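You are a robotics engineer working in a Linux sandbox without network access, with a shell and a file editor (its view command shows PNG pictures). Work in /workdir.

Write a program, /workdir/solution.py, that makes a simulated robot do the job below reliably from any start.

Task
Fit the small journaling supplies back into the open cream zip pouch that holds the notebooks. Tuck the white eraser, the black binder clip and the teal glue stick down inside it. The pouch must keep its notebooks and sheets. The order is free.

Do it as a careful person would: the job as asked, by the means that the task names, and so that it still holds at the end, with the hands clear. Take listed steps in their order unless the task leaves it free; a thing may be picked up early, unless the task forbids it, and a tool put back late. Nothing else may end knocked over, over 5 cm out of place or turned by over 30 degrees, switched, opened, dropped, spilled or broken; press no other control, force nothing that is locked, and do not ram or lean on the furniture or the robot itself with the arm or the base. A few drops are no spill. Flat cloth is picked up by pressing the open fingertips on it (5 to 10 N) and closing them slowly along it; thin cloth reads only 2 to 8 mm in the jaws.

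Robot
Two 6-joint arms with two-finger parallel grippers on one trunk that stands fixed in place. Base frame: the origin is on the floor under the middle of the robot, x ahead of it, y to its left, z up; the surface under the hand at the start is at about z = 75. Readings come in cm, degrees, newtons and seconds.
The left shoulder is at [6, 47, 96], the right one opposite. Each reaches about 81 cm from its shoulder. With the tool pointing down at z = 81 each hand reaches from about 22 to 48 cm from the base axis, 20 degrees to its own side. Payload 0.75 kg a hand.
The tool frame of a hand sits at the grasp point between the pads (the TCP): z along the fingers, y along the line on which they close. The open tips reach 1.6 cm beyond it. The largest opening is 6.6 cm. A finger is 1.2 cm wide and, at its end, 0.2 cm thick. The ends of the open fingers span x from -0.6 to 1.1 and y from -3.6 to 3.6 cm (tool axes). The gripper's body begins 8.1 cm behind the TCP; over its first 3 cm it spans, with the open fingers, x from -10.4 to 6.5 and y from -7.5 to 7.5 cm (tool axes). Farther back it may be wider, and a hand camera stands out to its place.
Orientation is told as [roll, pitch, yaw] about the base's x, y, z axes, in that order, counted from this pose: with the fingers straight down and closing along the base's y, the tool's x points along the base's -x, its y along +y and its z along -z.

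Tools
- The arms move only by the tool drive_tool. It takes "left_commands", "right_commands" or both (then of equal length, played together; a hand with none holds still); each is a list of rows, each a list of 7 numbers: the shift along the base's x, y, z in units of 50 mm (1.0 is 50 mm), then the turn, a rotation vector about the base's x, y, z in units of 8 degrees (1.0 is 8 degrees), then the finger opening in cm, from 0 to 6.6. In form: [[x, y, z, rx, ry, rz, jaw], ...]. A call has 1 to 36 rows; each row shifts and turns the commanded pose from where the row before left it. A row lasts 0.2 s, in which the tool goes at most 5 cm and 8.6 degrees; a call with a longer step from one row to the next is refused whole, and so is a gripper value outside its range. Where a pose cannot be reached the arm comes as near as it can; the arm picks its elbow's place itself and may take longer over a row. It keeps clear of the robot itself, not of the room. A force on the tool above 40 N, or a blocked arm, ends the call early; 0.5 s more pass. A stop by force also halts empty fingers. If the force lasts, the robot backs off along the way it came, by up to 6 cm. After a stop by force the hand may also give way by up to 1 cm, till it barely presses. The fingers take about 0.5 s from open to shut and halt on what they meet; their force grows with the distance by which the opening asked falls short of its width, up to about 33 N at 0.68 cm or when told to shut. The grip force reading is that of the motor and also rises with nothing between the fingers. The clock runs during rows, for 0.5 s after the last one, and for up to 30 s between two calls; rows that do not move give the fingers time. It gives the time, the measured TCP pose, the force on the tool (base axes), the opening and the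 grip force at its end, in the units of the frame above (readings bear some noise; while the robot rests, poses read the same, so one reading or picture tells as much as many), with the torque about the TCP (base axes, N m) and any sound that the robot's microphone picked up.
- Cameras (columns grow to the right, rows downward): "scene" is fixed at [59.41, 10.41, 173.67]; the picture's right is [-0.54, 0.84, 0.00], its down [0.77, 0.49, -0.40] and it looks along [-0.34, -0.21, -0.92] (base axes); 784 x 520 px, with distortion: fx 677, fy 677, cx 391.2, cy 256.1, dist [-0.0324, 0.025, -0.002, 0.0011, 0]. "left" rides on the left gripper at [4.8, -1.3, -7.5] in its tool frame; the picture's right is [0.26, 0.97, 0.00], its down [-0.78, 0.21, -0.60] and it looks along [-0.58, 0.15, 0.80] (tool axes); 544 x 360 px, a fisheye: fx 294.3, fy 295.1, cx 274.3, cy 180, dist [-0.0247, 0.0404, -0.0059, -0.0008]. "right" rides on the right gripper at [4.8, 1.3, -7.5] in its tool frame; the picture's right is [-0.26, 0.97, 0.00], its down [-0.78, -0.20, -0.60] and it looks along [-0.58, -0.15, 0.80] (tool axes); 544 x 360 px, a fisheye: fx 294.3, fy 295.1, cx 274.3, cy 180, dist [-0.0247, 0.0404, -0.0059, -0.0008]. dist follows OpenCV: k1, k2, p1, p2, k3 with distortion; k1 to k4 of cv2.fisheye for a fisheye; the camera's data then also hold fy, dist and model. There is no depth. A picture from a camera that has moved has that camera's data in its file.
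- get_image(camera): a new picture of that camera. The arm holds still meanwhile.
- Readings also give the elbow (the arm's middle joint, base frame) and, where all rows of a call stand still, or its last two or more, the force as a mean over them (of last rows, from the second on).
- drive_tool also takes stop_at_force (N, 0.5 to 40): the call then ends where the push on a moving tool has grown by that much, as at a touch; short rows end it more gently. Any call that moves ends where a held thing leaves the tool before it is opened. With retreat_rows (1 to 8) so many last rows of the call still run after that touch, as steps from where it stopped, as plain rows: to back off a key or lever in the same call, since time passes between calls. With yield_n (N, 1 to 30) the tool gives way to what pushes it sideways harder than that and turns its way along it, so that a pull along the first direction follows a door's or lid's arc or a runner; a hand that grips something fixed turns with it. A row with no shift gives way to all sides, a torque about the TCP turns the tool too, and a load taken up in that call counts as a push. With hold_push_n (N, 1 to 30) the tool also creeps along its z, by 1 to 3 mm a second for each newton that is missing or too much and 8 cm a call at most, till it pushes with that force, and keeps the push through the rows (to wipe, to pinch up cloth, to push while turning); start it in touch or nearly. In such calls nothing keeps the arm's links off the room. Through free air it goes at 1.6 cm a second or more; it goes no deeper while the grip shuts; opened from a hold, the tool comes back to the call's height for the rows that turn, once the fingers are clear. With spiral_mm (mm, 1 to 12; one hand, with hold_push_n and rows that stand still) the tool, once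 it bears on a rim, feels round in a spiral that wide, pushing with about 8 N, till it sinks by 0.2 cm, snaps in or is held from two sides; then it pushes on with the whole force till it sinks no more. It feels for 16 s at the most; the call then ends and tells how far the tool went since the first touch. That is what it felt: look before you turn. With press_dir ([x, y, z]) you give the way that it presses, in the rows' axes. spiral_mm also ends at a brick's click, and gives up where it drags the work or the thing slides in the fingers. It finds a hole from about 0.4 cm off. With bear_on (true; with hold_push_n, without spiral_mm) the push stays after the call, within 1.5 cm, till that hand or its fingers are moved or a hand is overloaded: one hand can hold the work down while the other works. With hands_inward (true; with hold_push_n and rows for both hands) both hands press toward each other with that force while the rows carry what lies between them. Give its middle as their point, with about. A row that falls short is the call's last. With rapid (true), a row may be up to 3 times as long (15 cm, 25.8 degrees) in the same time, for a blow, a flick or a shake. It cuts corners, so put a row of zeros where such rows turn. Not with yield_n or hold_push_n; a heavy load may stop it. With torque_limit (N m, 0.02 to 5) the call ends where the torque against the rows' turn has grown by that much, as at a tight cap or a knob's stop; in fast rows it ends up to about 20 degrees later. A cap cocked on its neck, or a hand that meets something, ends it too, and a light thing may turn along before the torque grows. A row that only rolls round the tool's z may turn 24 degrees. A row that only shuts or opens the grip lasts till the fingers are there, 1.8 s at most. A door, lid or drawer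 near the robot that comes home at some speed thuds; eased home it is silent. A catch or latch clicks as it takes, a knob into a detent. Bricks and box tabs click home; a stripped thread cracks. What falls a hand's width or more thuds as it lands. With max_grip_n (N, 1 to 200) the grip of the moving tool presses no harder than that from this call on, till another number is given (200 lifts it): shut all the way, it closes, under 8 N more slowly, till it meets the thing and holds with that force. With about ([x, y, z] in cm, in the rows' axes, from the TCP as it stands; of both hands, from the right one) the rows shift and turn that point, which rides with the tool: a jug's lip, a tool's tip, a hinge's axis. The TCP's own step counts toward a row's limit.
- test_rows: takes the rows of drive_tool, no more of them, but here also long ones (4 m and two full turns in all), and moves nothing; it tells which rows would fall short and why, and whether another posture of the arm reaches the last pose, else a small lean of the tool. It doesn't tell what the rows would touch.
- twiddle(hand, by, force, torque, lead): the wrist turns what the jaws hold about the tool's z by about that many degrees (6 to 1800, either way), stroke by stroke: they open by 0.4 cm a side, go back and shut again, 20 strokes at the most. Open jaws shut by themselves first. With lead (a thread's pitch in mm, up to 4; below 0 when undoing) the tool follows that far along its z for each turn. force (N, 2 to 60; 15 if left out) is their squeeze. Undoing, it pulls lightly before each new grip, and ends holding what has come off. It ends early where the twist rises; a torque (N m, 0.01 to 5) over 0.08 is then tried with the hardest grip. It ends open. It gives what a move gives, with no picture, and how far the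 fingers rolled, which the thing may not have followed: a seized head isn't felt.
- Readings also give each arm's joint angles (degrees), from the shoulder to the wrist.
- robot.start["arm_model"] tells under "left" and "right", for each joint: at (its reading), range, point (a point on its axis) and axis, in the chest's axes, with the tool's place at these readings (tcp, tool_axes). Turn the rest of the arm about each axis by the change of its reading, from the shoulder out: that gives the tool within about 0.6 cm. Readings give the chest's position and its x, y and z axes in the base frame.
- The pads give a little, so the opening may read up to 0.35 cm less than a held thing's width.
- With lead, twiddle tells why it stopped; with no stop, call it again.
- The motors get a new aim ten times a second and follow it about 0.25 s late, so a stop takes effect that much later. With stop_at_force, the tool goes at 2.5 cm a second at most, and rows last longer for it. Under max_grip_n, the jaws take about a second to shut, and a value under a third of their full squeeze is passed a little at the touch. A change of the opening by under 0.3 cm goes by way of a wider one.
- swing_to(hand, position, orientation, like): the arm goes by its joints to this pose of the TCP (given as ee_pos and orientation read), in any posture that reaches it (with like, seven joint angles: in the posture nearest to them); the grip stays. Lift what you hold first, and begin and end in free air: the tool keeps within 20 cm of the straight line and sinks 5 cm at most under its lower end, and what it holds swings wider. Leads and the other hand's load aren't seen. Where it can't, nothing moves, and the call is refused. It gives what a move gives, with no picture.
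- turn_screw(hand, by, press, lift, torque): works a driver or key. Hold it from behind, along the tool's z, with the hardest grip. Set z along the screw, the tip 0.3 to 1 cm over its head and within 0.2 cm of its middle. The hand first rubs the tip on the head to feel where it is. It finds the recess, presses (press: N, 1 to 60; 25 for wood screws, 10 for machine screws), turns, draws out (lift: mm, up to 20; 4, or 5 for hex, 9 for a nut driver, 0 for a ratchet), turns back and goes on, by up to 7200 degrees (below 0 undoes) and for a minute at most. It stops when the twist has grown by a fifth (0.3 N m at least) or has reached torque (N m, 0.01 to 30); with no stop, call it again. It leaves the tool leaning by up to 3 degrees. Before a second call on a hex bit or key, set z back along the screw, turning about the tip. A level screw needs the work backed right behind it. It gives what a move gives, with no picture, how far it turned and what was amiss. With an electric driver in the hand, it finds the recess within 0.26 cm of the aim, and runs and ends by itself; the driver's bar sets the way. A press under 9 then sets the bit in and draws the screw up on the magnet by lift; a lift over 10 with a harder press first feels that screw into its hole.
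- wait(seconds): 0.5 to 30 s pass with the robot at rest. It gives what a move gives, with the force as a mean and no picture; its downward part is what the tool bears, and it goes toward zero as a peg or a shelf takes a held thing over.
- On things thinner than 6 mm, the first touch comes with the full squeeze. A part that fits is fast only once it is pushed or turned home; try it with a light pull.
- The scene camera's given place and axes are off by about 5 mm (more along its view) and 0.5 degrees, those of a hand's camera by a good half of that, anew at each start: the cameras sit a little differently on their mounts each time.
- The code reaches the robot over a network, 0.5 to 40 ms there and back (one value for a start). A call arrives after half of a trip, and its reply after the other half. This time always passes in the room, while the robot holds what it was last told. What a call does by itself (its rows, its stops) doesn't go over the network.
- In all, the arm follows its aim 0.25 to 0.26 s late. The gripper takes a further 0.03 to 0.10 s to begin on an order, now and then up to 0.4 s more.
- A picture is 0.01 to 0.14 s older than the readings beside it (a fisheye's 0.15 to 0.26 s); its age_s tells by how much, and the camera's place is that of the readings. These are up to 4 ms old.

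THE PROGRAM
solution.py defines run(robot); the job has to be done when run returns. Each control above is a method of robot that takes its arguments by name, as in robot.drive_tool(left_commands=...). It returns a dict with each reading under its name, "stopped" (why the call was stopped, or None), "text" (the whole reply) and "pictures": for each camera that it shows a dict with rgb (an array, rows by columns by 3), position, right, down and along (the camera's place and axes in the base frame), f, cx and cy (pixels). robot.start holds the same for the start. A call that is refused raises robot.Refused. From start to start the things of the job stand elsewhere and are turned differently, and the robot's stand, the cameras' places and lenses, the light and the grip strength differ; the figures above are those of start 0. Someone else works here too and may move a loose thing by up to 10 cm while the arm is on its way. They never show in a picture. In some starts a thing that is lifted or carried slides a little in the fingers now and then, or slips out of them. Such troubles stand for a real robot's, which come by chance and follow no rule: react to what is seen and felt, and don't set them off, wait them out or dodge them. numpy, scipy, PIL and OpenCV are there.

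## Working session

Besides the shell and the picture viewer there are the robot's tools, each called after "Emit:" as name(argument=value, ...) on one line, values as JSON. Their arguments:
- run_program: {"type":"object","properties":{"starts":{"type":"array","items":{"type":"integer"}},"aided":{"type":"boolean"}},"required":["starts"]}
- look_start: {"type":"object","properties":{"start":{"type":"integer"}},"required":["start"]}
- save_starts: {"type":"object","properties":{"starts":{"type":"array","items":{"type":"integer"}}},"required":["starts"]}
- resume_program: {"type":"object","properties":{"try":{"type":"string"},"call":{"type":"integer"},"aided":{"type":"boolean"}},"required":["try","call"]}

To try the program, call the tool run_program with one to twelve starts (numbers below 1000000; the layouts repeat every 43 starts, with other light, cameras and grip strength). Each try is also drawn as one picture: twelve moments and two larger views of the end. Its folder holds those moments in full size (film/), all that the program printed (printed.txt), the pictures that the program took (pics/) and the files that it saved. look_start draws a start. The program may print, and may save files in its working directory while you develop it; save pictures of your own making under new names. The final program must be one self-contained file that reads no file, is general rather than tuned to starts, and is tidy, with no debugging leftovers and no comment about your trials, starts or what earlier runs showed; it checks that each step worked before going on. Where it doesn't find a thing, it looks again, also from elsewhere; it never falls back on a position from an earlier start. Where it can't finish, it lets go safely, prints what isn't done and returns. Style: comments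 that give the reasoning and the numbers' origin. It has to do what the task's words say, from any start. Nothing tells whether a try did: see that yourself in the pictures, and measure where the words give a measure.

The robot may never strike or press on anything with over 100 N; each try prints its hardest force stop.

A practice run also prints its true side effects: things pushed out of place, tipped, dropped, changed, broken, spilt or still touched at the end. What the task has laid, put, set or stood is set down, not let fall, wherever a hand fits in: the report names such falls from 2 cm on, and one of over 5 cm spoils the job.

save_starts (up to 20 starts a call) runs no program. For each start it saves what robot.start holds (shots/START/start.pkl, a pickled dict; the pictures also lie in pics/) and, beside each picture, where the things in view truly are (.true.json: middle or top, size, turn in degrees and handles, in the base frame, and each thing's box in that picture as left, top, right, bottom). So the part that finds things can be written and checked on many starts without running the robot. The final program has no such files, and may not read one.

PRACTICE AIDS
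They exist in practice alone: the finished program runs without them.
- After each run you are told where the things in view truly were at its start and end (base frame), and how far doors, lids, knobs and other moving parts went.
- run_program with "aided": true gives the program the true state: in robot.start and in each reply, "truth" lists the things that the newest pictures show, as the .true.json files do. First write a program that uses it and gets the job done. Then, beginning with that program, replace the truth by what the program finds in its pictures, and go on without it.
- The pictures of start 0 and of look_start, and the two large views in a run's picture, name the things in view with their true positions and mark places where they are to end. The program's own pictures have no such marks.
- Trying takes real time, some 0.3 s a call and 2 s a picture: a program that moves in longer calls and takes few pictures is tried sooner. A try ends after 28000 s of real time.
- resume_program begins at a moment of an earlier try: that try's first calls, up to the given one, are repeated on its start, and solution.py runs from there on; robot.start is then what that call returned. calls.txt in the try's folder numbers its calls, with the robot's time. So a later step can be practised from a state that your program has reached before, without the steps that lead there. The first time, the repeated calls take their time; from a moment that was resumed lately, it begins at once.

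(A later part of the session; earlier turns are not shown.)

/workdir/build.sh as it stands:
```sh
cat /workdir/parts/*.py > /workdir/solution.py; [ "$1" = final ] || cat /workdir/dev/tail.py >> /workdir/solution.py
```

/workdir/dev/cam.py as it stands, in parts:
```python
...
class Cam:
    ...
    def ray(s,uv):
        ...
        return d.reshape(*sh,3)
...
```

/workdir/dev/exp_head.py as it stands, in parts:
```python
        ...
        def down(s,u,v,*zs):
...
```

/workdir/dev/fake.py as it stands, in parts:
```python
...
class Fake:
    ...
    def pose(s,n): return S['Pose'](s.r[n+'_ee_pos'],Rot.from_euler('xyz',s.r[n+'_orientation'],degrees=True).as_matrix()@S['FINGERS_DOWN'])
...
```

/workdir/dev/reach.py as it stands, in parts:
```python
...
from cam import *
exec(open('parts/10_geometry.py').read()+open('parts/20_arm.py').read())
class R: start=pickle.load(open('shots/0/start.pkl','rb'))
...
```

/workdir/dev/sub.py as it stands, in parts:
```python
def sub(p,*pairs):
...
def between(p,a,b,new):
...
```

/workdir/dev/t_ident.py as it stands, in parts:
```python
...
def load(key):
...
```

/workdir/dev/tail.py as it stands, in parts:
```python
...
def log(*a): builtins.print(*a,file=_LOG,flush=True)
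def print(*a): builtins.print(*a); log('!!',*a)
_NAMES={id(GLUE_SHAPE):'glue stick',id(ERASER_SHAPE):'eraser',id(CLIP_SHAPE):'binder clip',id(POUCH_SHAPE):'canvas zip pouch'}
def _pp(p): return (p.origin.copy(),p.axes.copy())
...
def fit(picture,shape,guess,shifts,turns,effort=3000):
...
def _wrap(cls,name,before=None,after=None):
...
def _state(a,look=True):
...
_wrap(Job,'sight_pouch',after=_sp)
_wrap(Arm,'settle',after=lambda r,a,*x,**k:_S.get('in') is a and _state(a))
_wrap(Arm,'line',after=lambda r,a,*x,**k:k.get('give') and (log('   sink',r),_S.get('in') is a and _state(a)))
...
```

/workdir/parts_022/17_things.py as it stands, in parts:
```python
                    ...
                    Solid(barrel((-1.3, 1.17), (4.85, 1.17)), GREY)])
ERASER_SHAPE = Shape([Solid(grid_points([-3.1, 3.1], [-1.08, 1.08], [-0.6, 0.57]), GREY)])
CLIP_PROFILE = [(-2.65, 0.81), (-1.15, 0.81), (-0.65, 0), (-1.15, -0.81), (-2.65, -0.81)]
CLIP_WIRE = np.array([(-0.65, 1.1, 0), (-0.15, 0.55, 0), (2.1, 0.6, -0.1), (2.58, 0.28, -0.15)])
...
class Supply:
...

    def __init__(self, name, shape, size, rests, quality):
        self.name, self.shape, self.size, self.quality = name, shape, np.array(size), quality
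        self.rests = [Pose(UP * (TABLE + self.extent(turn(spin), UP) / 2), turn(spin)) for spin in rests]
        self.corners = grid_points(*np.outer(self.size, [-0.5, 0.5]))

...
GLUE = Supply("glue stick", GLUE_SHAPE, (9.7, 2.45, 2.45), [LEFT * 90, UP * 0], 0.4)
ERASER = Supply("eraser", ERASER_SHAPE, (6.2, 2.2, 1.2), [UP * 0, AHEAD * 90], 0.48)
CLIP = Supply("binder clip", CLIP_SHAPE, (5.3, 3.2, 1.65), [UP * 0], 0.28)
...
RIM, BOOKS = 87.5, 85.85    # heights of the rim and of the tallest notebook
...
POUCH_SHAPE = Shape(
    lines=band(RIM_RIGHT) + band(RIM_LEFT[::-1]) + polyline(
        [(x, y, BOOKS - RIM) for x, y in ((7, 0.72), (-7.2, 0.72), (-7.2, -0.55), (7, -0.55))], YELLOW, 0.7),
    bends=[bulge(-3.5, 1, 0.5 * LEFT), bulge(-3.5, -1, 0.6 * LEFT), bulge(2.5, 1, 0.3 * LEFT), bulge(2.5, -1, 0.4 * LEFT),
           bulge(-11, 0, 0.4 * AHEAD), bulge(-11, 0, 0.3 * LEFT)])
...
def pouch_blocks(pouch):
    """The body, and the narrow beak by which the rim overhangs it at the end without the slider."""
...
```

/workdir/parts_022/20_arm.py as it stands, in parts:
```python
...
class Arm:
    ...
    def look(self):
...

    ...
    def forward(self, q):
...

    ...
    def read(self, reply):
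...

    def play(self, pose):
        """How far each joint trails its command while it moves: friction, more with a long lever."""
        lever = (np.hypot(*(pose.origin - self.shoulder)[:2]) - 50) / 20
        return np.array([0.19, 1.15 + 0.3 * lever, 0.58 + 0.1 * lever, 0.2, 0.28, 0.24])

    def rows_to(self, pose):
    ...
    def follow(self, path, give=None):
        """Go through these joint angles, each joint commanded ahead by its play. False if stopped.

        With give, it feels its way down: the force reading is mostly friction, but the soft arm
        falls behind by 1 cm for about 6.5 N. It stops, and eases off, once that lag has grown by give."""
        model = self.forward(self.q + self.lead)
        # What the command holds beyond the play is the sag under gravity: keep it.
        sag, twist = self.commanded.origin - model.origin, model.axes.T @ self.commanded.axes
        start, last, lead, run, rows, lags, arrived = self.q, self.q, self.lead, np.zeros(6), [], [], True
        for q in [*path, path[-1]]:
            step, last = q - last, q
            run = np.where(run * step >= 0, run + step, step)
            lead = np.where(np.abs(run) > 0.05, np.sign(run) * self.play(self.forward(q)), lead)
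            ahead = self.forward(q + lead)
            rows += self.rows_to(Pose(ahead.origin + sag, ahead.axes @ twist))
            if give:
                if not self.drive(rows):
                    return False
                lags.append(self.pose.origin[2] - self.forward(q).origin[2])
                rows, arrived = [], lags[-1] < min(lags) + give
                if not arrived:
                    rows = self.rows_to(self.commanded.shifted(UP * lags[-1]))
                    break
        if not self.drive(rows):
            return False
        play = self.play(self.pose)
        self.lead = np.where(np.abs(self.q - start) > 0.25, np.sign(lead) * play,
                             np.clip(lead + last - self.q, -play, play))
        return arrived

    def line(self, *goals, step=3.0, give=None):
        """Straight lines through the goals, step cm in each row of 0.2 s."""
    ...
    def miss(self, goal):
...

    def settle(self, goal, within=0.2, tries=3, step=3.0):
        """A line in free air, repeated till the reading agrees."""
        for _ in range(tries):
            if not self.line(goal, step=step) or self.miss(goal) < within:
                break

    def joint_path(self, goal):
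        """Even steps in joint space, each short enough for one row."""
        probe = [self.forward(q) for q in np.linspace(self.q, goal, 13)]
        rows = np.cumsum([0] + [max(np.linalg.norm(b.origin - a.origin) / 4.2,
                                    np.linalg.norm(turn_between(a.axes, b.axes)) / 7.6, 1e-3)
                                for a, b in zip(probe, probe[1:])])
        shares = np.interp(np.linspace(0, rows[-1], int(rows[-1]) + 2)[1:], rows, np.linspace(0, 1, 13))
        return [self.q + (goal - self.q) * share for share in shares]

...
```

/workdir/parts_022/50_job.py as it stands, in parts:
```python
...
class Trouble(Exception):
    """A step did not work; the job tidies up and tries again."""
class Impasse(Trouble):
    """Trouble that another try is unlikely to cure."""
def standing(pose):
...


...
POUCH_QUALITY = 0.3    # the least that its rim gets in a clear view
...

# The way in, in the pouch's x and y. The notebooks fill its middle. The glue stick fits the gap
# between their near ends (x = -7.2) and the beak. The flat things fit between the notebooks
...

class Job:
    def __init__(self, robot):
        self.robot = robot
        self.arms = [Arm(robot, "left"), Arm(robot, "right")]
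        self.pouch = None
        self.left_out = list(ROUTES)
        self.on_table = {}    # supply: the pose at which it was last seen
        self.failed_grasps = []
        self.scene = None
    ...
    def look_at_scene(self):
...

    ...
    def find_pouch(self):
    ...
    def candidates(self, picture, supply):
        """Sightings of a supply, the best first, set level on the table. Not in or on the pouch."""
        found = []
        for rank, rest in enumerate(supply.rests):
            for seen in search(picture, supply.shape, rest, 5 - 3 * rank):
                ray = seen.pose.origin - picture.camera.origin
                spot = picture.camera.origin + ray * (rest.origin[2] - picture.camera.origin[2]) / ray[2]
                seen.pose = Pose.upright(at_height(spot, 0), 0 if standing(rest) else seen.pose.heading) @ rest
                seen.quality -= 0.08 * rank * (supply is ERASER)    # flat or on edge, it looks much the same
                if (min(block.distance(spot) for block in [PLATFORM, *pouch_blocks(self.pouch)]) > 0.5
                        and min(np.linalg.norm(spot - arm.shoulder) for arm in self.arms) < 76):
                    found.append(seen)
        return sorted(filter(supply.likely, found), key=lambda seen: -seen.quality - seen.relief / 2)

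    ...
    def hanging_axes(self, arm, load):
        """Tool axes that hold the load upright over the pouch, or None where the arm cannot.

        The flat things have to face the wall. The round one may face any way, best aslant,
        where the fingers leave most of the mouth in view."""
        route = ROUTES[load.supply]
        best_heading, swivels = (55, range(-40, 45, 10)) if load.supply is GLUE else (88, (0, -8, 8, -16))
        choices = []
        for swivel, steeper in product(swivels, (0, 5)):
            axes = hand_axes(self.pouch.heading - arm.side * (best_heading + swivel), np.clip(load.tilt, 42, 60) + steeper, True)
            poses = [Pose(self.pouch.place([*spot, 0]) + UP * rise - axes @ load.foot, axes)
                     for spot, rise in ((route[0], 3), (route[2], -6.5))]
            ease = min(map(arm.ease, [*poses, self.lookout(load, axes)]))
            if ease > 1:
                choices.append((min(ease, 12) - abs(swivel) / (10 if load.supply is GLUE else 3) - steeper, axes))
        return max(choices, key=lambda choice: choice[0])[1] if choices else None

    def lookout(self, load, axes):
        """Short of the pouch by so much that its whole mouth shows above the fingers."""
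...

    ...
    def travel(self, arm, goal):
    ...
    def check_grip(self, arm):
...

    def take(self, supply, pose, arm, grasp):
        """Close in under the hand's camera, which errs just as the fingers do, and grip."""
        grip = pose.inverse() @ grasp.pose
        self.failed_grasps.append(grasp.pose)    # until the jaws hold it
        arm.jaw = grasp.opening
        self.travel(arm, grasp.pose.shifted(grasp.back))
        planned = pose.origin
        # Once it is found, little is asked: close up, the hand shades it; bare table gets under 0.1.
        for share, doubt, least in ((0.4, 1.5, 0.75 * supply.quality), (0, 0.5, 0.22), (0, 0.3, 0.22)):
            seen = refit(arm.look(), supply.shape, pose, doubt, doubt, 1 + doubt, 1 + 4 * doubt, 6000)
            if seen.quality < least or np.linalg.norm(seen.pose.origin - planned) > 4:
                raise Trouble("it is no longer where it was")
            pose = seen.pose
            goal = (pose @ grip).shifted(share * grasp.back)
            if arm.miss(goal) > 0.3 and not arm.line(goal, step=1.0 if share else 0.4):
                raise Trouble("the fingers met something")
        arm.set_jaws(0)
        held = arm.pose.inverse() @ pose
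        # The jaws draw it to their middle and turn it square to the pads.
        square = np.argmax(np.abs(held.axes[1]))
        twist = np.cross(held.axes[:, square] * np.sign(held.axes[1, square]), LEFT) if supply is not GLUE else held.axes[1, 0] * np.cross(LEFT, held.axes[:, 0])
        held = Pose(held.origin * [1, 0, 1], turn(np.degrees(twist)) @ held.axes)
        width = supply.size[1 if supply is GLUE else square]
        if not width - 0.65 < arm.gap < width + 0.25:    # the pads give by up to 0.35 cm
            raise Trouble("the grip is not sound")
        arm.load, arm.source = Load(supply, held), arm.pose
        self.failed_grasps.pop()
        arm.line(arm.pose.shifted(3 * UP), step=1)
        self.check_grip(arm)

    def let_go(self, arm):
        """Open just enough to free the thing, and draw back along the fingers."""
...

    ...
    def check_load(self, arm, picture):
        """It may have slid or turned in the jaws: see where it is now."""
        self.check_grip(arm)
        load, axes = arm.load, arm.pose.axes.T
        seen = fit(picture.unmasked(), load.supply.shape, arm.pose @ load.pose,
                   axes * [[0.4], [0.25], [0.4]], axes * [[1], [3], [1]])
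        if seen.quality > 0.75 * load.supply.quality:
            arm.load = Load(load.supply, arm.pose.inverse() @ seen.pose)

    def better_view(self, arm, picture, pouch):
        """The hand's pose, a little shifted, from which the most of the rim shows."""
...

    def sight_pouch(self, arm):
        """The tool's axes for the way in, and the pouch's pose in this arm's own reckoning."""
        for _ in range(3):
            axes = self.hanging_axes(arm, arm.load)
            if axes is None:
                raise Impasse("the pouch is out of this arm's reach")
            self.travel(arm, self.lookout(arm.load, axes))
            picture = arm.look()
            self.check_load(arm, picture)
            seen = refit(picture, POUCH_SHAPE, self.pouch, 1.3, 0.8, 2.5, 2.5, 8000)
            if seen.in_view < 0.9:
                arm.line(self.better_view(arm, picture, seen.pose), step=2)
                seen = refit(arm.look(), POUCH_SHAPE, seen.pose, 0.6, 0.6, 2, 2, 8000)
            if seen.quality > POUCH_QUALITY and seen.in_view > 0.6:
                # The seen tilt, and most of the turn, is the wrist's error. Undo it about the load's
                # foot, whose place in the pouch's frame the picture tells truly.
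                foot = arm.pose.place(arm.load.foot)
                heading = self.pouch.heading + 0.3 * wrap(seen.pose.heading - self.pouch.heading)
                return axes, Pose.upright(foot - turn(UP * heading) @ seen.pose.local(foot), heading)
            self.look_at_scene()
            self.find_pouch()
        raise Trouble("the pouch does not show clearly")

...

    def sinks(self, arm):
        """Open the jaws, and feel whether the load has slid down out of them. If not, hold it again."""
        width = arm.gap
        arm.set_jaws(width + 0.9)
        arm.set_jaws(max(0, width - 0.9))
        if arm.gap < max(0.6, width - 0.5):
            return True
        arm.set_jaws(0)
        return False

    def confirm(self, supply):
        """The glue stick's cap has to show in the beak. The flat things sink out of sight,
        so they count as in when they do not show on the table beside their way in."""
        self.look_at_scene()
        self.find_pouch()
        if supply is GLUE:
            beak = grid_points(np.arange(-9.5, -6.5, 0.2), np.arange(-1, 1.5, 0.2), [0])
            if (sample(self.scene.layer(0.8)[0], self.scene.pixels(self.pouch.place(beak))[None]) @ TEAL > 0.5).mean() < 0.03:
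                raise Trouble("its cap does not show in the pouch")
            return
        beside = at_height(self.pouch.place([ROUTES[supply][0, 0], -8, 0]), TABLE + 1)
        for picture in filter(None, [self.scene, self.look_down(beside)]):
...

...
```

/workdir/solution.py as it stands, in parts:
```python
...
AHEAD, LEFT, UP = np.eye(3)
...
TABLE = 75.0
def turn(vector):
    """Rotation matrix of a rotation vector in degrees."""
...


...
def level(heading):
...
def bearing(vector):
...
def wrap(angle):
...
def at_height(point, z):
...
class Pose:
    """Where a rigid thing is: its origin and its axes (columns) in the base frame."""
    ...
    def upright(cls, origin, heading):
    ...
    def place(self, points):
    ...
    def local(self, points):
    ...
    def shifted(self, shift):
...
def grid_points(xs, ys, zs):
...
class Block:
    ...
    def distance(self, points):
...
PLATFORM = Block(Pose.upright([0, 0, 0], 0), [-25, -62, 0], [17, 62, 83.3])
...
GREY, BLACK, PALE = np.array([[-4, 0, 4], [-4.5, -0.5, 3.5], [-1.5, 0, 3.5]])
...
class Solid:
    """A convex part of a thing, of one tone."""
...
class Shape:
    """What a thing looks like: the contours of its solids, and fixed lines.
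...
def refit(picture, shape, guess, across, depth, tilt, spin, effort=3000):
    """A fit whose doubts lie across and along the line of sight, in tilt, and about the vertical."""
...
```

View /workdir/view/m.png

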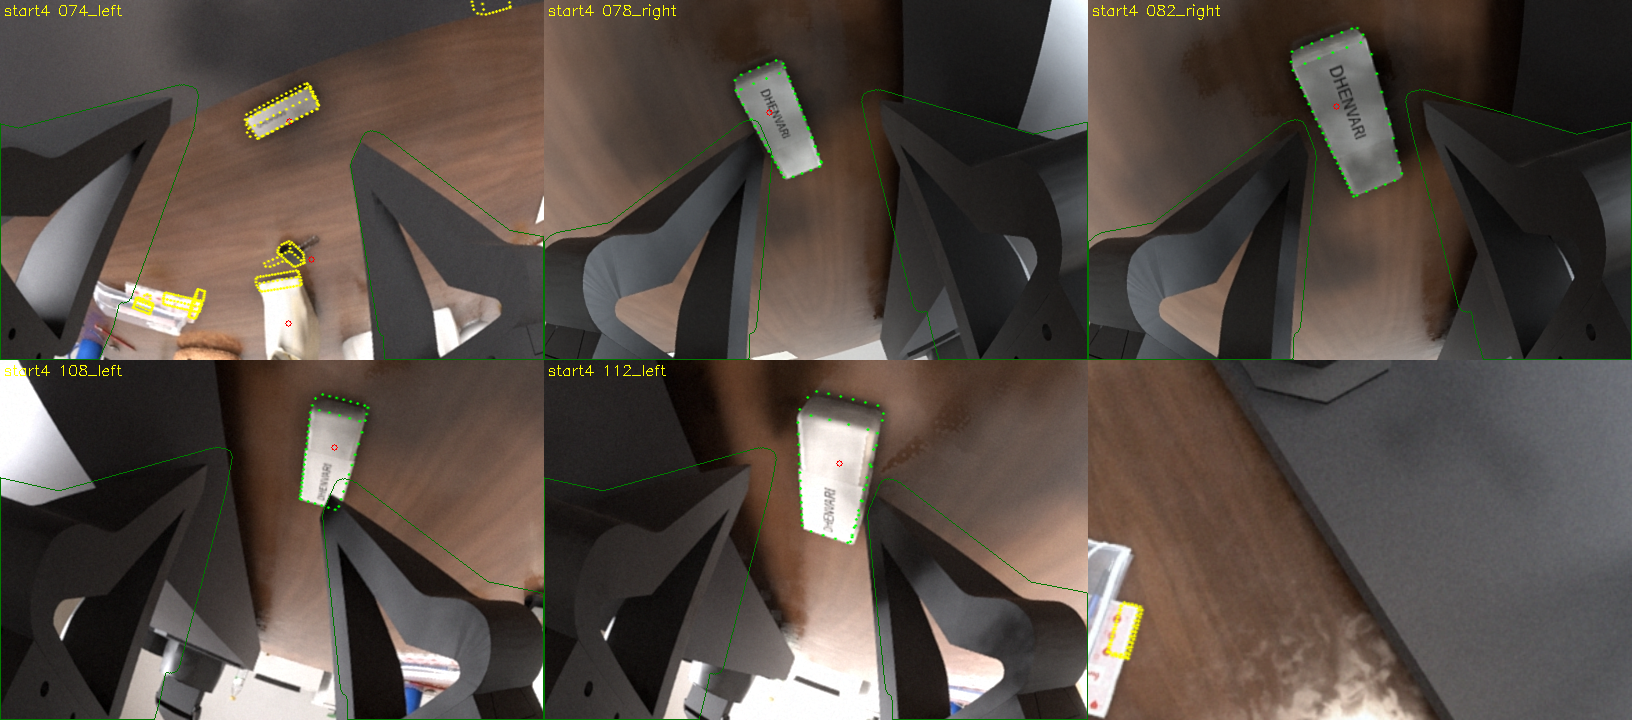

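```bash
cd /workdir && python - <<'E'
exec(open('/workdir/dev/sub.py').read())
sub('parts/20_arm.py',
('''        return np.array([0.19, 1.15 + 0.3 * lever, 0.58 + 0.1 * lever, 0.2, 0.28, 0.24])
''','''        return np.array([0.17, 1.15 + 0.18 * lever, 0.32, 0.2, 0.28, 0.24])

    def aim(self, q, lead):
        """The pose to command for these angles. The elbow follows a fifth of the shoulder's lead by itself."""
        return self.forward(q + lead - [0, 0, 0.2 * lead[1], 0, 0, 0])
'''),
("model = self.forward(self.q + self.lead)","model = self.aim(self.q, self.lead)"),
("np.abs(run) > 0.05","np.abs(run) > 0.12"),
("ahead = self.forward(q + lead)","ahead = self.aim(q, lead)"),
("lags[-1] < min(lags) + give","lags[-1] < min(0.25, np.median(lags)) + give"),
)
between('parts/20_arm.py','    def settle(','    def joint_path(','''    def creep(self, goal):
        """A line in legs of 1 cm, each set out afresh from the reading, so that errors do not add up."""
        start = self.pose.origin
        for share in np.linspace(0, 1, int(self.miss(goal)) + 2)[1:]:
            self.line(Pose(start + (goal.origin - start) * share, goal.axes), step=0.4)

    def bob(self, rise, give=None):
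        """Up or down by the shoulder alone. With the other joints at rest the lag is steady to
        0.1 cm, so a light touch shows, and nothing scrapes sideways on what is touched."""
        lever = np.hypot(*(self.pose.origin - self.shoulder)[:2])
        heights = np.linspace(0, rise, int(abs(rise) / 0.2) + 2)[1:]
        return self.follow([self.q - [0, np.degrees(height / lever), 0, 0, 0, 0] for height in heights], give)

''')
sub('parts/17_things.py',
('''ERASER_SHAPE = Shape([Solid(grid_points([-3.1, 3.1], [-1.08, 1.08], [-0.6, 0.57]), GREY)])
''','''# Between the black fingers, the eraser stands out by its brightness more than by its colour.
ERASER_SHAPE, HELD_ERASER_SHAPE = (Shape([Solid(grid_points([-3.1, 3.1], [-1.08, 1.08], [-0.6, 0.57]), tone)])
                                   for tone in (GREY, (GREY + 2 * PALE) / 3))
'''),
("def __init__(self, name, shape, size, rests, quality):","def __init__(self, name, shape, size, rests, quality, held_shape=None):"),
("        self.rests = [","        self.held_shape = held_shape or shape\n        self.rests = ["),
("[UP * 0, AHEAD * 90], 0.48)","[UP * 0, AHEAD * 90], 0.48, HELD_ERASER_SHAPE)"))
between('parts/50_job.py','# The way in, in the pouch','class Job:','''# Where the foot of each thing enters the mouth, and where it then goes down, in the pouch's frame.
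# The notebooks fill the middle. The glue stick fits the gap between their near ends (x = -7.2)
# and the beak; on the way it passes over a tab that stands 0.6 cm proud. The flat things fit
# between the notebooks (y = -2.3) and the loose sheets along the right wall, which give way
# when the foot pushes them from inside. A foot higher than -0.3 would pass over the rim.
ROUTES = {GLUE: np.array([(-6.3, 0.2, -0.55), (-8.25, 0.2, -1.15)]),
          ERASER: np.array([(0.8, -0.3, -1.2), (0.8, -3.4, -1.6)]),
          CLIP: np.array([(-3.2, -1.2, -1.65), (-3.2, -3.4, -1.65)])}
HOP = 0.45    # the flat things enter this far above a notebook, the yellow and the grey one
HOVER = np.array([-4.5, 0.2, 1.3])    # with the foot here, a third of the rim shows past the fingers
# Once in its gap, the glue stick goes back against the books: the wall under the beak slopes
# inward, and a foot that runs along it drags the canvas down.
SNUG = 0.6


''')
sub('parts/50_job.py',
('''                if (min(block.distance(spot) for block in [PLATFORM, *pouch_blocks(self.pouch)]) > 0.5
''','''                sight = np.linspace(spot, spot + ray * (BOOKS - spot[2]) / ray[2], 8)
                if (min(block.distance(spot) for block in [PLATFORM, *pouch_blocks(self.pouch)]) > 0.5
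                        and pouch_blocks(self.pouch)[0].distance(sight) > -0.3
'''),
('''                raise Trouble("the fingers met something")
''','''                raise Trouble("the fingers met something")
        if not standing(pose):    # the camera's mount may be 0.5 cm off, half the eraser's height
            arm.line(arm.pose.shifted(-0.7 * UP), step=0.4)
'''),
("load.supply.shape, arm.pose @ load.pose,\n                   axes * [[0.4], [0.25], [0.4]], axes * [[1], [3], [1]])",
 "load.supply.held_shape, arm.pose @ load.pose,\n                   axes * [[0.5], [0.2], [0.5]], axes * [[1], [5], [1]], 6000)"),
('''            poses = [Pose(self.pouch.place([*spot, 0]) + UP * rise - axes @ load.foot, axes)
                     for spot, rise in ((route[0], 3), (route[2], -6.5))]''',
'''            poses = [Pose(self.pouch.place(at_height(spot, rise)) - axes @ load.foot, axes)
                     for spot, rise in ((route[0], 3), (route[1], -6.5))]'''),
)
between('parts/50_job.py','    def sight_pouch(','    def sinks(','''    def reckon(self, arm, seen):
        """The pouch's pose in this arm's own reckoning, which is some degrees and centimetres off.

        The seen tilt, and most of the turn, is the wrist's error. It is undone about the load's
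        foot, whose place in the pouch's frame the picture tells truly."""
        foot = arm.pose.place(arm.load.foot)
        heading = self.pouch.heading + 0.3 * wrap(seen.pose.heading - self.pouch.heading)
        return Pose.upright(foot - turn(UP * heading) @ seen.pose.local(foot), heading)

    def sight_pouch(self, arm):
        """Bring the load over the mouth. Gives the tool's axes for the way in, and the pouch's pose."""
        for _ in range(3):
            axes = self.hanging_axes(arm, arm.load)
            if axes is None:
                raise Impasse("the pouch is out of this arm's reach")
            self.travel(arm, self.lookout(arm.load, axes))
            picture = arm.look()
            seen = refit(picture, POUCH_SHAPE, self.pouch, 1.3, 0.8, 2.5, 2.5, 8000)
            if seen.in_view < 0.9:
                arm.line(self.better_view(arm, picture, seen.pose), step=2)
                seen = refit(arm.look(), POUCH_SHAPE, seen.pose, 0.6, 0.6, 2, 2, 8000)
            if seen.quality > POUCH_QUALITY and seen.in_view > 0.6:
                # The arm's error changes by a centimetre on the way there, so look once more.
                hover = Pose(self.reckon(arm, seen).place(HOVER) - axes @ arm.load.foot, axes)
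                arm.line(hover.shifted(2 * UP), hover, step=1.5)
                picture = arm.look()
                self.check_load(arm, picture)
                seen = fit(picture, POUCH_SHAPE, seen.pose, 0.7 * np.eye(3), np.diag([1.5, 1.5, 2]), 8000)
                if seen.quality > POUCH_QUALITY:
                    return axes, self.reckon(arm, seen)
            self.look_at_scene()
            self.find_pouch()
        raise Trouble("the pouch does not show clearly")

    def tuck(self, arm):
        """Lead the load's foot into the mouth, across the tops of the books, and down beside them."""
        supply = arm.load.supply
        entry, spot = ROUTES[supply]
        onward = level(bearing(spot - entry))
        axes, pouch = self.sight_pouch(arm)

        def foot_at(place):
            return Pose(pouch.place(place) - axes @ arm.load.foot, axes)

        def foot():
            return pouch.local(arm.pose.place(arm.load.foot))

        arm.creep(foot_at(at_height(entry, 0.7)))
        if supply is GLUE:
            if not arm.line(foot_at(entry), step=0.3, give=0.6):
                raise Trouble("it meets something in the mouth")
        else:
            # The picture tells a flat thing's height only to 0.5 cm, so its foot feels for the books.
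            # What the picture got wrong lies along the line of sight.
            touched = not arm.bob(entry[2] - HOP - 1.8 - foot()[2], give=0.5)
            error = foot()[2] - (entry[2] - HOP)
            if not touched or abs(error) > 1.3:
                raise Trouble("the notebooks are not where they seemed")
            sight = axes @ (arm.load.foot - arm.mount.origin)
            pouch = pouch.shifted(sight * error / sight[2])
            arm.bob(HOP)
        for _ in range(5):
            self.check_grip(arm)
            arm.creep(foot_at(spot))
            if arm.bob(min(spot[2], -1.2) - 1.6 - foot()[2], give=0.5):
                break
            spot = at_height(spot + 0.4 * onward, min(foot()[2] + HOP, -0.8))
            arm.bob(HOP)
        else:
            arm.creep(foot_at(at_height(entry, -0.6)))
            raise Trouble("it finds no gap")
        if supply is GLUE:
            for attempt in range(3):
                back = spot - SNUG * (1 + attempt / 2) * onward
                arm.line(foot_at(at_height(back, -3.6)), step=0.7)
                arm.line(foot_at(at_height(back, 0.5 - 0.3 * attempt + (axes @ arm.load.foot)[2])), step=0.6, give=1.1)
                if self.sinks(arm):
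                    break
        else:
            arm.line(foot_at(at_height(spot, -0.3 + (axes @ arm.load.foot)[2])), step=0.4, give=0.9)
        self.let_go(arm)

''')
sub('dev/tail.py',("_wrap(Arm,'settle',","_wrap(Arm,'bob',after=lambda r,a,*x,**k:(log('   sink',r) if k.get('give') else log('   hop'),_S.get('in') is a and _state(a)))\n_wrap(Arm,'creep',"),
("id(ERASER_SHAPE):'eraser',","id(ERASER_SHAPE):'eraser',id(HELD_ERASER_SHAPE):'eraser',"))
sub('parts/50_job.py',("beside = at_height(self.pouch.place([ROUTES[supply][0, 0], -8, 0]), TABLE + 1)","beside = at_height(self.pouch.place([ROUTES[supply][0, 0], -8, 0]), TABLE + 1)"))
E
grep -n "settle\|RELEASE_HEIGHT\|SNUG" parts/*.py; sh build.sh; python -c "
import ast;ast.parse(open('/workdir/solution.py').read())"; cat dev/sub.py; ls dev/fake.py; head -30 dev/fake.py
```

```text
parts/50_job.py:85:SNUG = 0.6
parts/50_job.py:447:                back = spot - SNUG * (1 + attempt / 2) * onward
def sub(p,*pairs):
    s=open('/workdir/'+p).read()
    for a,b in pairs:
        assert s.count(a)==1,(p,a,s.count(a))
        s=s.replace(a,b)
    open('/workdir/'+p,'w').write(s)
def between(p,a,b,new):
    s=open('/workdir/'+p).read(); i=s.index(a); j=s.index(b,i) if b else len(s)
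    open('/workdir/'+p,'w').write(s[:i]+new+s[j:])
dev/fake.py
"dry run without physics: checks for crashes and unreachable rows"
import sys,pickle,json,runpy,copy,numpy as np,time
sys.path.insert(0,'/workdir/dev')
from cam import truths
S=runpy.run_path('/workdir/solution.py'); 
from scipy.spatial.transform import Rotation as Rot
S['Arm'].play=lambda s,p: np.zeros(6)
class Fake:
    class Refused(Exception): pass
    def __init__(s,k):
        s.start=pickle.load(open(f'/workdir/shots/{k}/start.pkl','rb')); s.T=truths(k); s.start['truth']=list(s.T.values()); s.r=dict(s.start); s.held={}; s.r['stopped']=None
    def pose(s,n): return S['Pose'](s.r[n+'_ee_pos'],Rot.from_euler('xyz',s.r[n+'_orientation'],degrees=True).as_matrix()@S['FINGERS_DOWN'])
    def drive_tool(s,**kw):
        s.r=dict(s.r)
        for n in ('left','right'):
            rows=kw.get(n+'_commands')
            if not rows: continue
            assert len(rows)<=36; p=s.pose(n); A=S['Arm'](s,n)
            for r in rows:
                r=np.array(r); assert np.linalg.norm(r[:3])<=1 and np.linalg.norm(r[3:6])<=8.6/8 and 0<=r[6]<=6.6
                p=S['Pose'](p.origin+5*r[:3],S['turn'](8*r[3:6])@p.axes)
                if A.ease(p)<-11: print('   HARD',n,A.inverse(p).round())
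            s.r[n+'_ee_pos']=list(p.origin); s.r[n+'_orientation']=list(Rot.from_matrix(p.axes@S['FINGERS_DOWN'].T).as_euler('xyz',degrees=True))
            if r[6]==0 and n not in s.held:
                m=min(('glue stick','eraser','binder clip'),key=lambda m:np.linalg.norm(np.array(s.T[m]['centre'])-p.origin)); t=s.T[m]
                s.held[n]=m,p.inverse()@S['Pose'].upright(t['centre'],t['yaw'])
            if n in s.held:
                m,rel=s.held[n]; q=p@rel; s.T[m]=dict(s.T[m],centre=list(q.origin),yaw=q.heading,foot_top_z=[q.origin[2]-max(s.T[m]['size'])/2,0])
                if r[6]>0: del s.held[n]
            s.r[n+'_finger_gap']=r[6] or 2.2
```

```bash
cd /workdir && ls && wc -l parts/*.py solution.py && cat build.sh && cat parts/20_arm.py
```

```text
build.sh
dev
log.txt
parts
parts_020
parts_022
pics
runs
shots
solution.py
start0
view
   101 parts/10_geometry.py
   248 parts/15_vision.py
    79 parts/17_things.py
   208 parts/20_arm.py
   518 parts/50_job.py
  1240 solution.py
  2394 total
cat /workdir/parts/*.py > /workdir/solution.py; [ "$1" = final ] || cat /workdir/dev/tail.py >> /workdir/solution.py

# ---------------------------------------------------------------- the arms

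OPEN = 6.6
CLEAR_HEIGHT = RIM + 3    # a hand may truly be 2 cm lower than read
# The hand's body in tool axes is a cross: the finger rail, a big bracket toward -x, the camera
# toward +x, and the wrist behind them. Extents from the robot's data sheet and the scene picture.
HAND_BODY = np.vstack([
    grid_points([-3.5, 0, 3], np.linspace(-7.5, 7.5, 9), [-8.1, -11]),
    grid_points([-10.4, -8, -6], [-2.6, 0, 2.6], [-8.6, -12]),
    grid_points([4, 6.4], [-2.4, 0, 2.4], [-7.2, -9]),
    grid_points([-3.5, 0, 3.5], [-3.5, 0, 3.5], [-15, -20])])


def finger_points(gap):
    """Outline of the two fingers, which thicken from 0.2 cm at the tip to 4 cm at the rail."""
    return np.array([(x, side * y, 1.6 - 9.7 * t) for t in np.linspace(0, 1, 8) for side in (-1, 1)
                     for y in (gap / 2, gap / 2 + 0.2 + 4 * t) for x in (-0.6 - t, 1.1 + t)])


def finger_solids(gap):
    """What hides the camera's view: each finger's wedge, and the round cover at its root."""
    wedge = [(x, y, z) for z, xs, ys in ((1.7, (-0.2, 1.0), (0, 0.3)), (-4.5, (-1.3, 1.9), (0, 3.2))) for x in xs for y in ys]
    cover = [(0.4 + 2.1 * np.cos(a), y, -5.2 + 2.1 * np.sin(a)) for a in np.arange(12) * np.pi / 6 for y in (0.3, 4.2)]
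    return [(np.array(part) + [0, gap / 2, 0]) * [1, side, 1] for part in (wedge, cover) for side in (-1, 1)]


class Arm:
    """One arm: closed-form kinematics, and moves that make up for its soft, sticking joints."""

    JOINTS = [0, 1, 3, 4, 5, 6]    # of the seven readings, the third is no real joint
    # Folded over the robot's own plate: out of the scene camera's view and of the other arm's way.
    PARKED = np.array([100.0, -32, 118, 0, 94, 0])

    def __init__(self, robot, name):
        self.robot, self.name = robot, name
        self.side = 1 if name == "left" else -1
        model = robot.start["arm_model"][name]
        _, shoulder, _, elbow, _, wrist, _ = np.array(model["point"])
        self.shoulder = shoulder + robot.start["chest position"]
        self.upper, self.fore = np.linalg.norm(elbow - shoulder), np.linalg.norm(wrist - elbow)
        self.hand = np.linalg.norm(model["tcp"] - wrist)
        outward = level(-self.side * model["at"][0])
        self.crank = bearing([(elbow - shoulder)[2], (elbow - shoulder) @ outward]) - model["at"][1]
        self.limits = np.array(model["range"])[self.JOINTS].T
        self.jaw = OPEN
        self.read(robot.start)
        self.commanded, self.lead = self.pose, np.zeros(6)
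        self.mount = self.pose.inverse() @ Picture(robot.start["pictures"][name]).camera
        self.load = self.source = None    # what it holds, and the pose at which it took it

    def look(self):
        parts = finger_solids(self.gap) + ([self.load.corners] if self.load else [])
        return Picture(self.robot.get_image(camera=self.name)["pictures"][self.name], map(self.pose.place, parts))

    def lowest(self, pose):
        """Height of the lowest point of the hand, and of what it holds, at this pose."""
        return pose.place(np.vstack([HAND_BODY, finger_points(self.jaw), *([self.load.corners] if self.load else [])]))[:, 2].min()

    def raised(self, pose):
        return pose.shifted(UP * max(0, CLEAR_HEIGHT - self.lowest(pose)))

    def forward(self, q):
        base = turn(-UP * self.side * q[0])
        fore = base @ turn(LEFT * (q[1] + q[2]))
        axes = fore @ turn(-UP * self.side * q[3]) @ turn(LEFT * q[4]) @ turn(-UP * self.side * q[5])
        upper = base @ turn(LEFT * (q[1] + self.crank))
        return Pose(self.shoulder + self.upper * upper[:, 2] + self.fore * fore[:, 2] + self.hand * axes[:, 2], axes)

    def inverse(self, pose):
        """Joint angles with the elbow up and the wrist bent forward; an arm too short stretches."""
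        wrist = pose.origin - self.hand * pose.axes[:, 2] - self.shoulder
        cosine = (wrist @ wrist - self.upper ** 2 - self.fore ** 2) / (2 * self.upper * self.fore)
        bend = np.arccos(np.clip(cosine, -1, 1))
        upper = (bearing([wrist[2], np.hypot(*wrist[:2])])
                 - bearing([self.upper + self.fore * np.cos(bend), self.fore * np.sin(bend)]))
        fore = upper + np.degrees(bend)
        rest = (turn(UP * bearing(wrist)) @ turn(LEFT * fore)).T @ pose.axes
        return np.array([-self.side * bearing(wrist), upper - self.crank, fore - upper + self.crank,
                         -self.side * bearing(rest[:, 2]), np.degrees(np.arccos(np.clip(rest[2, 2], -1, 1))),
                         -self.side * bearing([-rest[2, 0], rest[2, 1]])])

    def ease(self, pose):
        """Degrees left before a joint limit, a straight elbow or a straight wrist; below 0 out of reach."""
        q = self.inverse(pose)
        return min((q - self.limits[0]).min() - 3, (self.limits[1] - q).min() - 3, q[2] - self.crank - 12, q[4] - 10)

    def read(self, reply):
        self.reply = reply
        axes = Rotation.from_euler("xyz", reply[self.name + "_orientation"], degrees=True).as_matrix()
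        self.pose = Pose(reply[self.name + "_ee_pos"], axes @ FINGERS_DOWN)
        self.q = self.inverse(self.pose)
        self.gap = reply[self.name + "_finger_gap"]

    def play(self, pose):
        """How far each joint trails its command while it moves: friction, more with a long lever."""
        lever = (np.hypot(*(pose.origin - self.shoulder)[:2]) - 50) / 20
        return np.array([0.17, 1.15 + 0.18 * lever, 0.32, 0.2, 0.28, 0.24])

    def aim(self, q, lead):
        """The pose to command for these angles. The elbow follows a fifth of the shoulder's lead by itself."""
        return self.forward(q + lead - [0, 0, 0.2 * lead[1], 0, 0, 0])

    def rows_to(self, pose):
        """Rows of drive_tool (5 cm, 8 degrees a unit) that take the command on to this pose."""
        shift, spin = pose.origin - self.commanded.origin, turn_between(self.commanded.axes, pose.axes)
        count = int(max(1, np.ceil(np.linalg.norm(shift) / 4.9), np.ceil(np.linalg.norm(spin) / 8.4)))
        self.commanded = pose
        return [[*map(float, shift / 5 / count), *map(float, spin / 8 / count), float(self.jaw)]] * count

    def drive(self, rows, **options):
        for first in range(0, len(rows), 36):
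            self.read(self.robot.drive_tool(**{self.name + "_commands": rows[first:first + 36]}, **options))
            if self.reply["stopped"]:    # a stop resets the command to where the tool is
                self.commanded, self.lead = self.pose, np.zeros(6)
                return False
        return True

    def follow(self, path, give=None):
        """Go through these joint angles, each joint commanded ahead by its play. False if stopped.

        With give, it feels its way down: the force reading is mostly friction, but the soft arm
        falls behind by 1 cm for about 6.5 N. It stops, and eases off, once that lag has grown by give."""
        model = self.aim(self.q, self.lead)
        # What the command holds beyond the play is the sag under gravity: keep it.
        sag, twist = self.commanded.origin - model.origin, model.axes.T @ self.commanded.axes
        start, last, lead, run, rows, lags, arrived = self.q, self.q, self.lead, np.zeros(6), [], [], True
        for q in [*path, path[-1]]:
            step, last = q - last, q
            run = np.where(run * step >= 0, run + step, step)
            lead = np.where(np.abs(run) > 0.12, np.sign(run) * self.play(self.forward(q)), lead)
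            ahead = self.aim(q, lead)
            rows += self.rows_to(Pose(ahead.origin + sag, ahead.axes @ twist))
            if give:
                if not self.drive(rows):
                    return False
                lags.append(self.pose.origin[2] - self.forward(q).origin[2])
                rows, arrived = [], lags[-1] < min(0.25, np.median(lags)) + give
                if not arrived:
                    rows = self.rows_to(self.commanded.shifted(UP * lags[-1]))
                    break
        if not self.drive(rows):
            return False
        play = self.play(self.pose)
        self.lead = np.where(np.abs(self.q - start) > 0.25, np.sign(lead) * play,
                             np.clip(lead + last - self.q, -play, play))
        return arrived

    def line(self, *goals, step=3.0, give=None):
        """Straight lines through the goals, step cm in each row of 0.2 s."""
        path, here = [], self.pose
        for goal in goals:
            shift, spin = goal.origin - here.origin, turn_between(here.axes, goal.axes)
            count = int(max(1, np.ceil(np.linalg.norm(shift) / step), np.ceil(np.linalg.norm(spin) / 7)))
            path += [self.inverse(Pose(here.origin + shift * k / count, turn(spin * k / count) @ here.axes))
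                     for k in range(1, count + 1)]
            here = goal
        return self.follow(path, give)

    def miss(self, goal):
        return np.linalg.norm(self.pose.origin - goal.origin)

    def creep(self, goal):
        """A line in legs of 1 cm, each set out afresh from the reading, so that errors do not add up."""
        start = self.pose.origin
        for share in np.linspace(0, 1, int(self.miss(goal)) + 2)[1:]:
            self.line(Pose(start + (goal.origin - start) * share, goal.axes), step=0.4)

    def bob(self, rise, give=None):
        """Up or down by the shoulder alone. With the other joints at rest the lag is steady to
        0.1 cm, so a light touch shows, and nothing scrapes sideways on what is touched."""
        lever = np.hypot(*(self.pose.origin - self.shoulder)[:2])
        heights = np.linspace(0, rise, int(abs(rise) / 0.2) + 2)[1:]
        return self.follow([self.q - [0, np.degrees(height / lever), 0, 0, 0, 0] for height in heights], give)

    def joint_path(self, goal):
        """Even steps in joint space, each short enough for one row."""
        probe = [self.forward(q) for q in np.linspace(self.q, goal, 13)]
        rows = np.cumsum([0] + [max(np.linalg.norm(b.origin - a.origin) / 4.2,
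                                    np.linalg.norm(turn_between(a.axes, b.axes)) / 7.6, 1e-3)
                                for a, b in zip(probe, probe[1:])])
        shares = np.interp(np.linspace(0, rows[-1], int(rows[-1]) + 2)[1:], rows, np.linspace(0, 1, 13))
        return [self.q + (goal - self.q) * share for share in shares]

    def rise(self):
        if self.lowest(self.pose) < CLEAR_HEIGHT - 1:
            self.line(self.raised(self.pose), step=2)

    def swing(self, goal):
        """Up, then through joint space to these angles, the way arched to keep the hand high."""
        self.rise()
        path = self.joint_path(goal)
        for index, q in enumerate(path[:-1]):
            pose = self.forward(q)
            # Raised by the shoulder joint alone, which cannot run into a limit of the wrist.
            lack = max(0, CLEAR_HEIGHT - self.lowest(pose)) / np.hypot(*(pose.origin - self.shoulder)[:2])
            path[index] = q - np.array([0, np.degrees(lack), 0, 0, 0, 0])
        return self.follow(path)

    def park(self):
        if np.abs(self.q - self.PARKED).max() > 5:
            self.swing(self.PARKED)

    def set_jaws(self, opening):
        """A stop by force halts the fingers too, so the order is given again."""
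        self.jaw = opening
        return any(self.drive(self.rows_to(self.commanded)) for _ in range(3))
```

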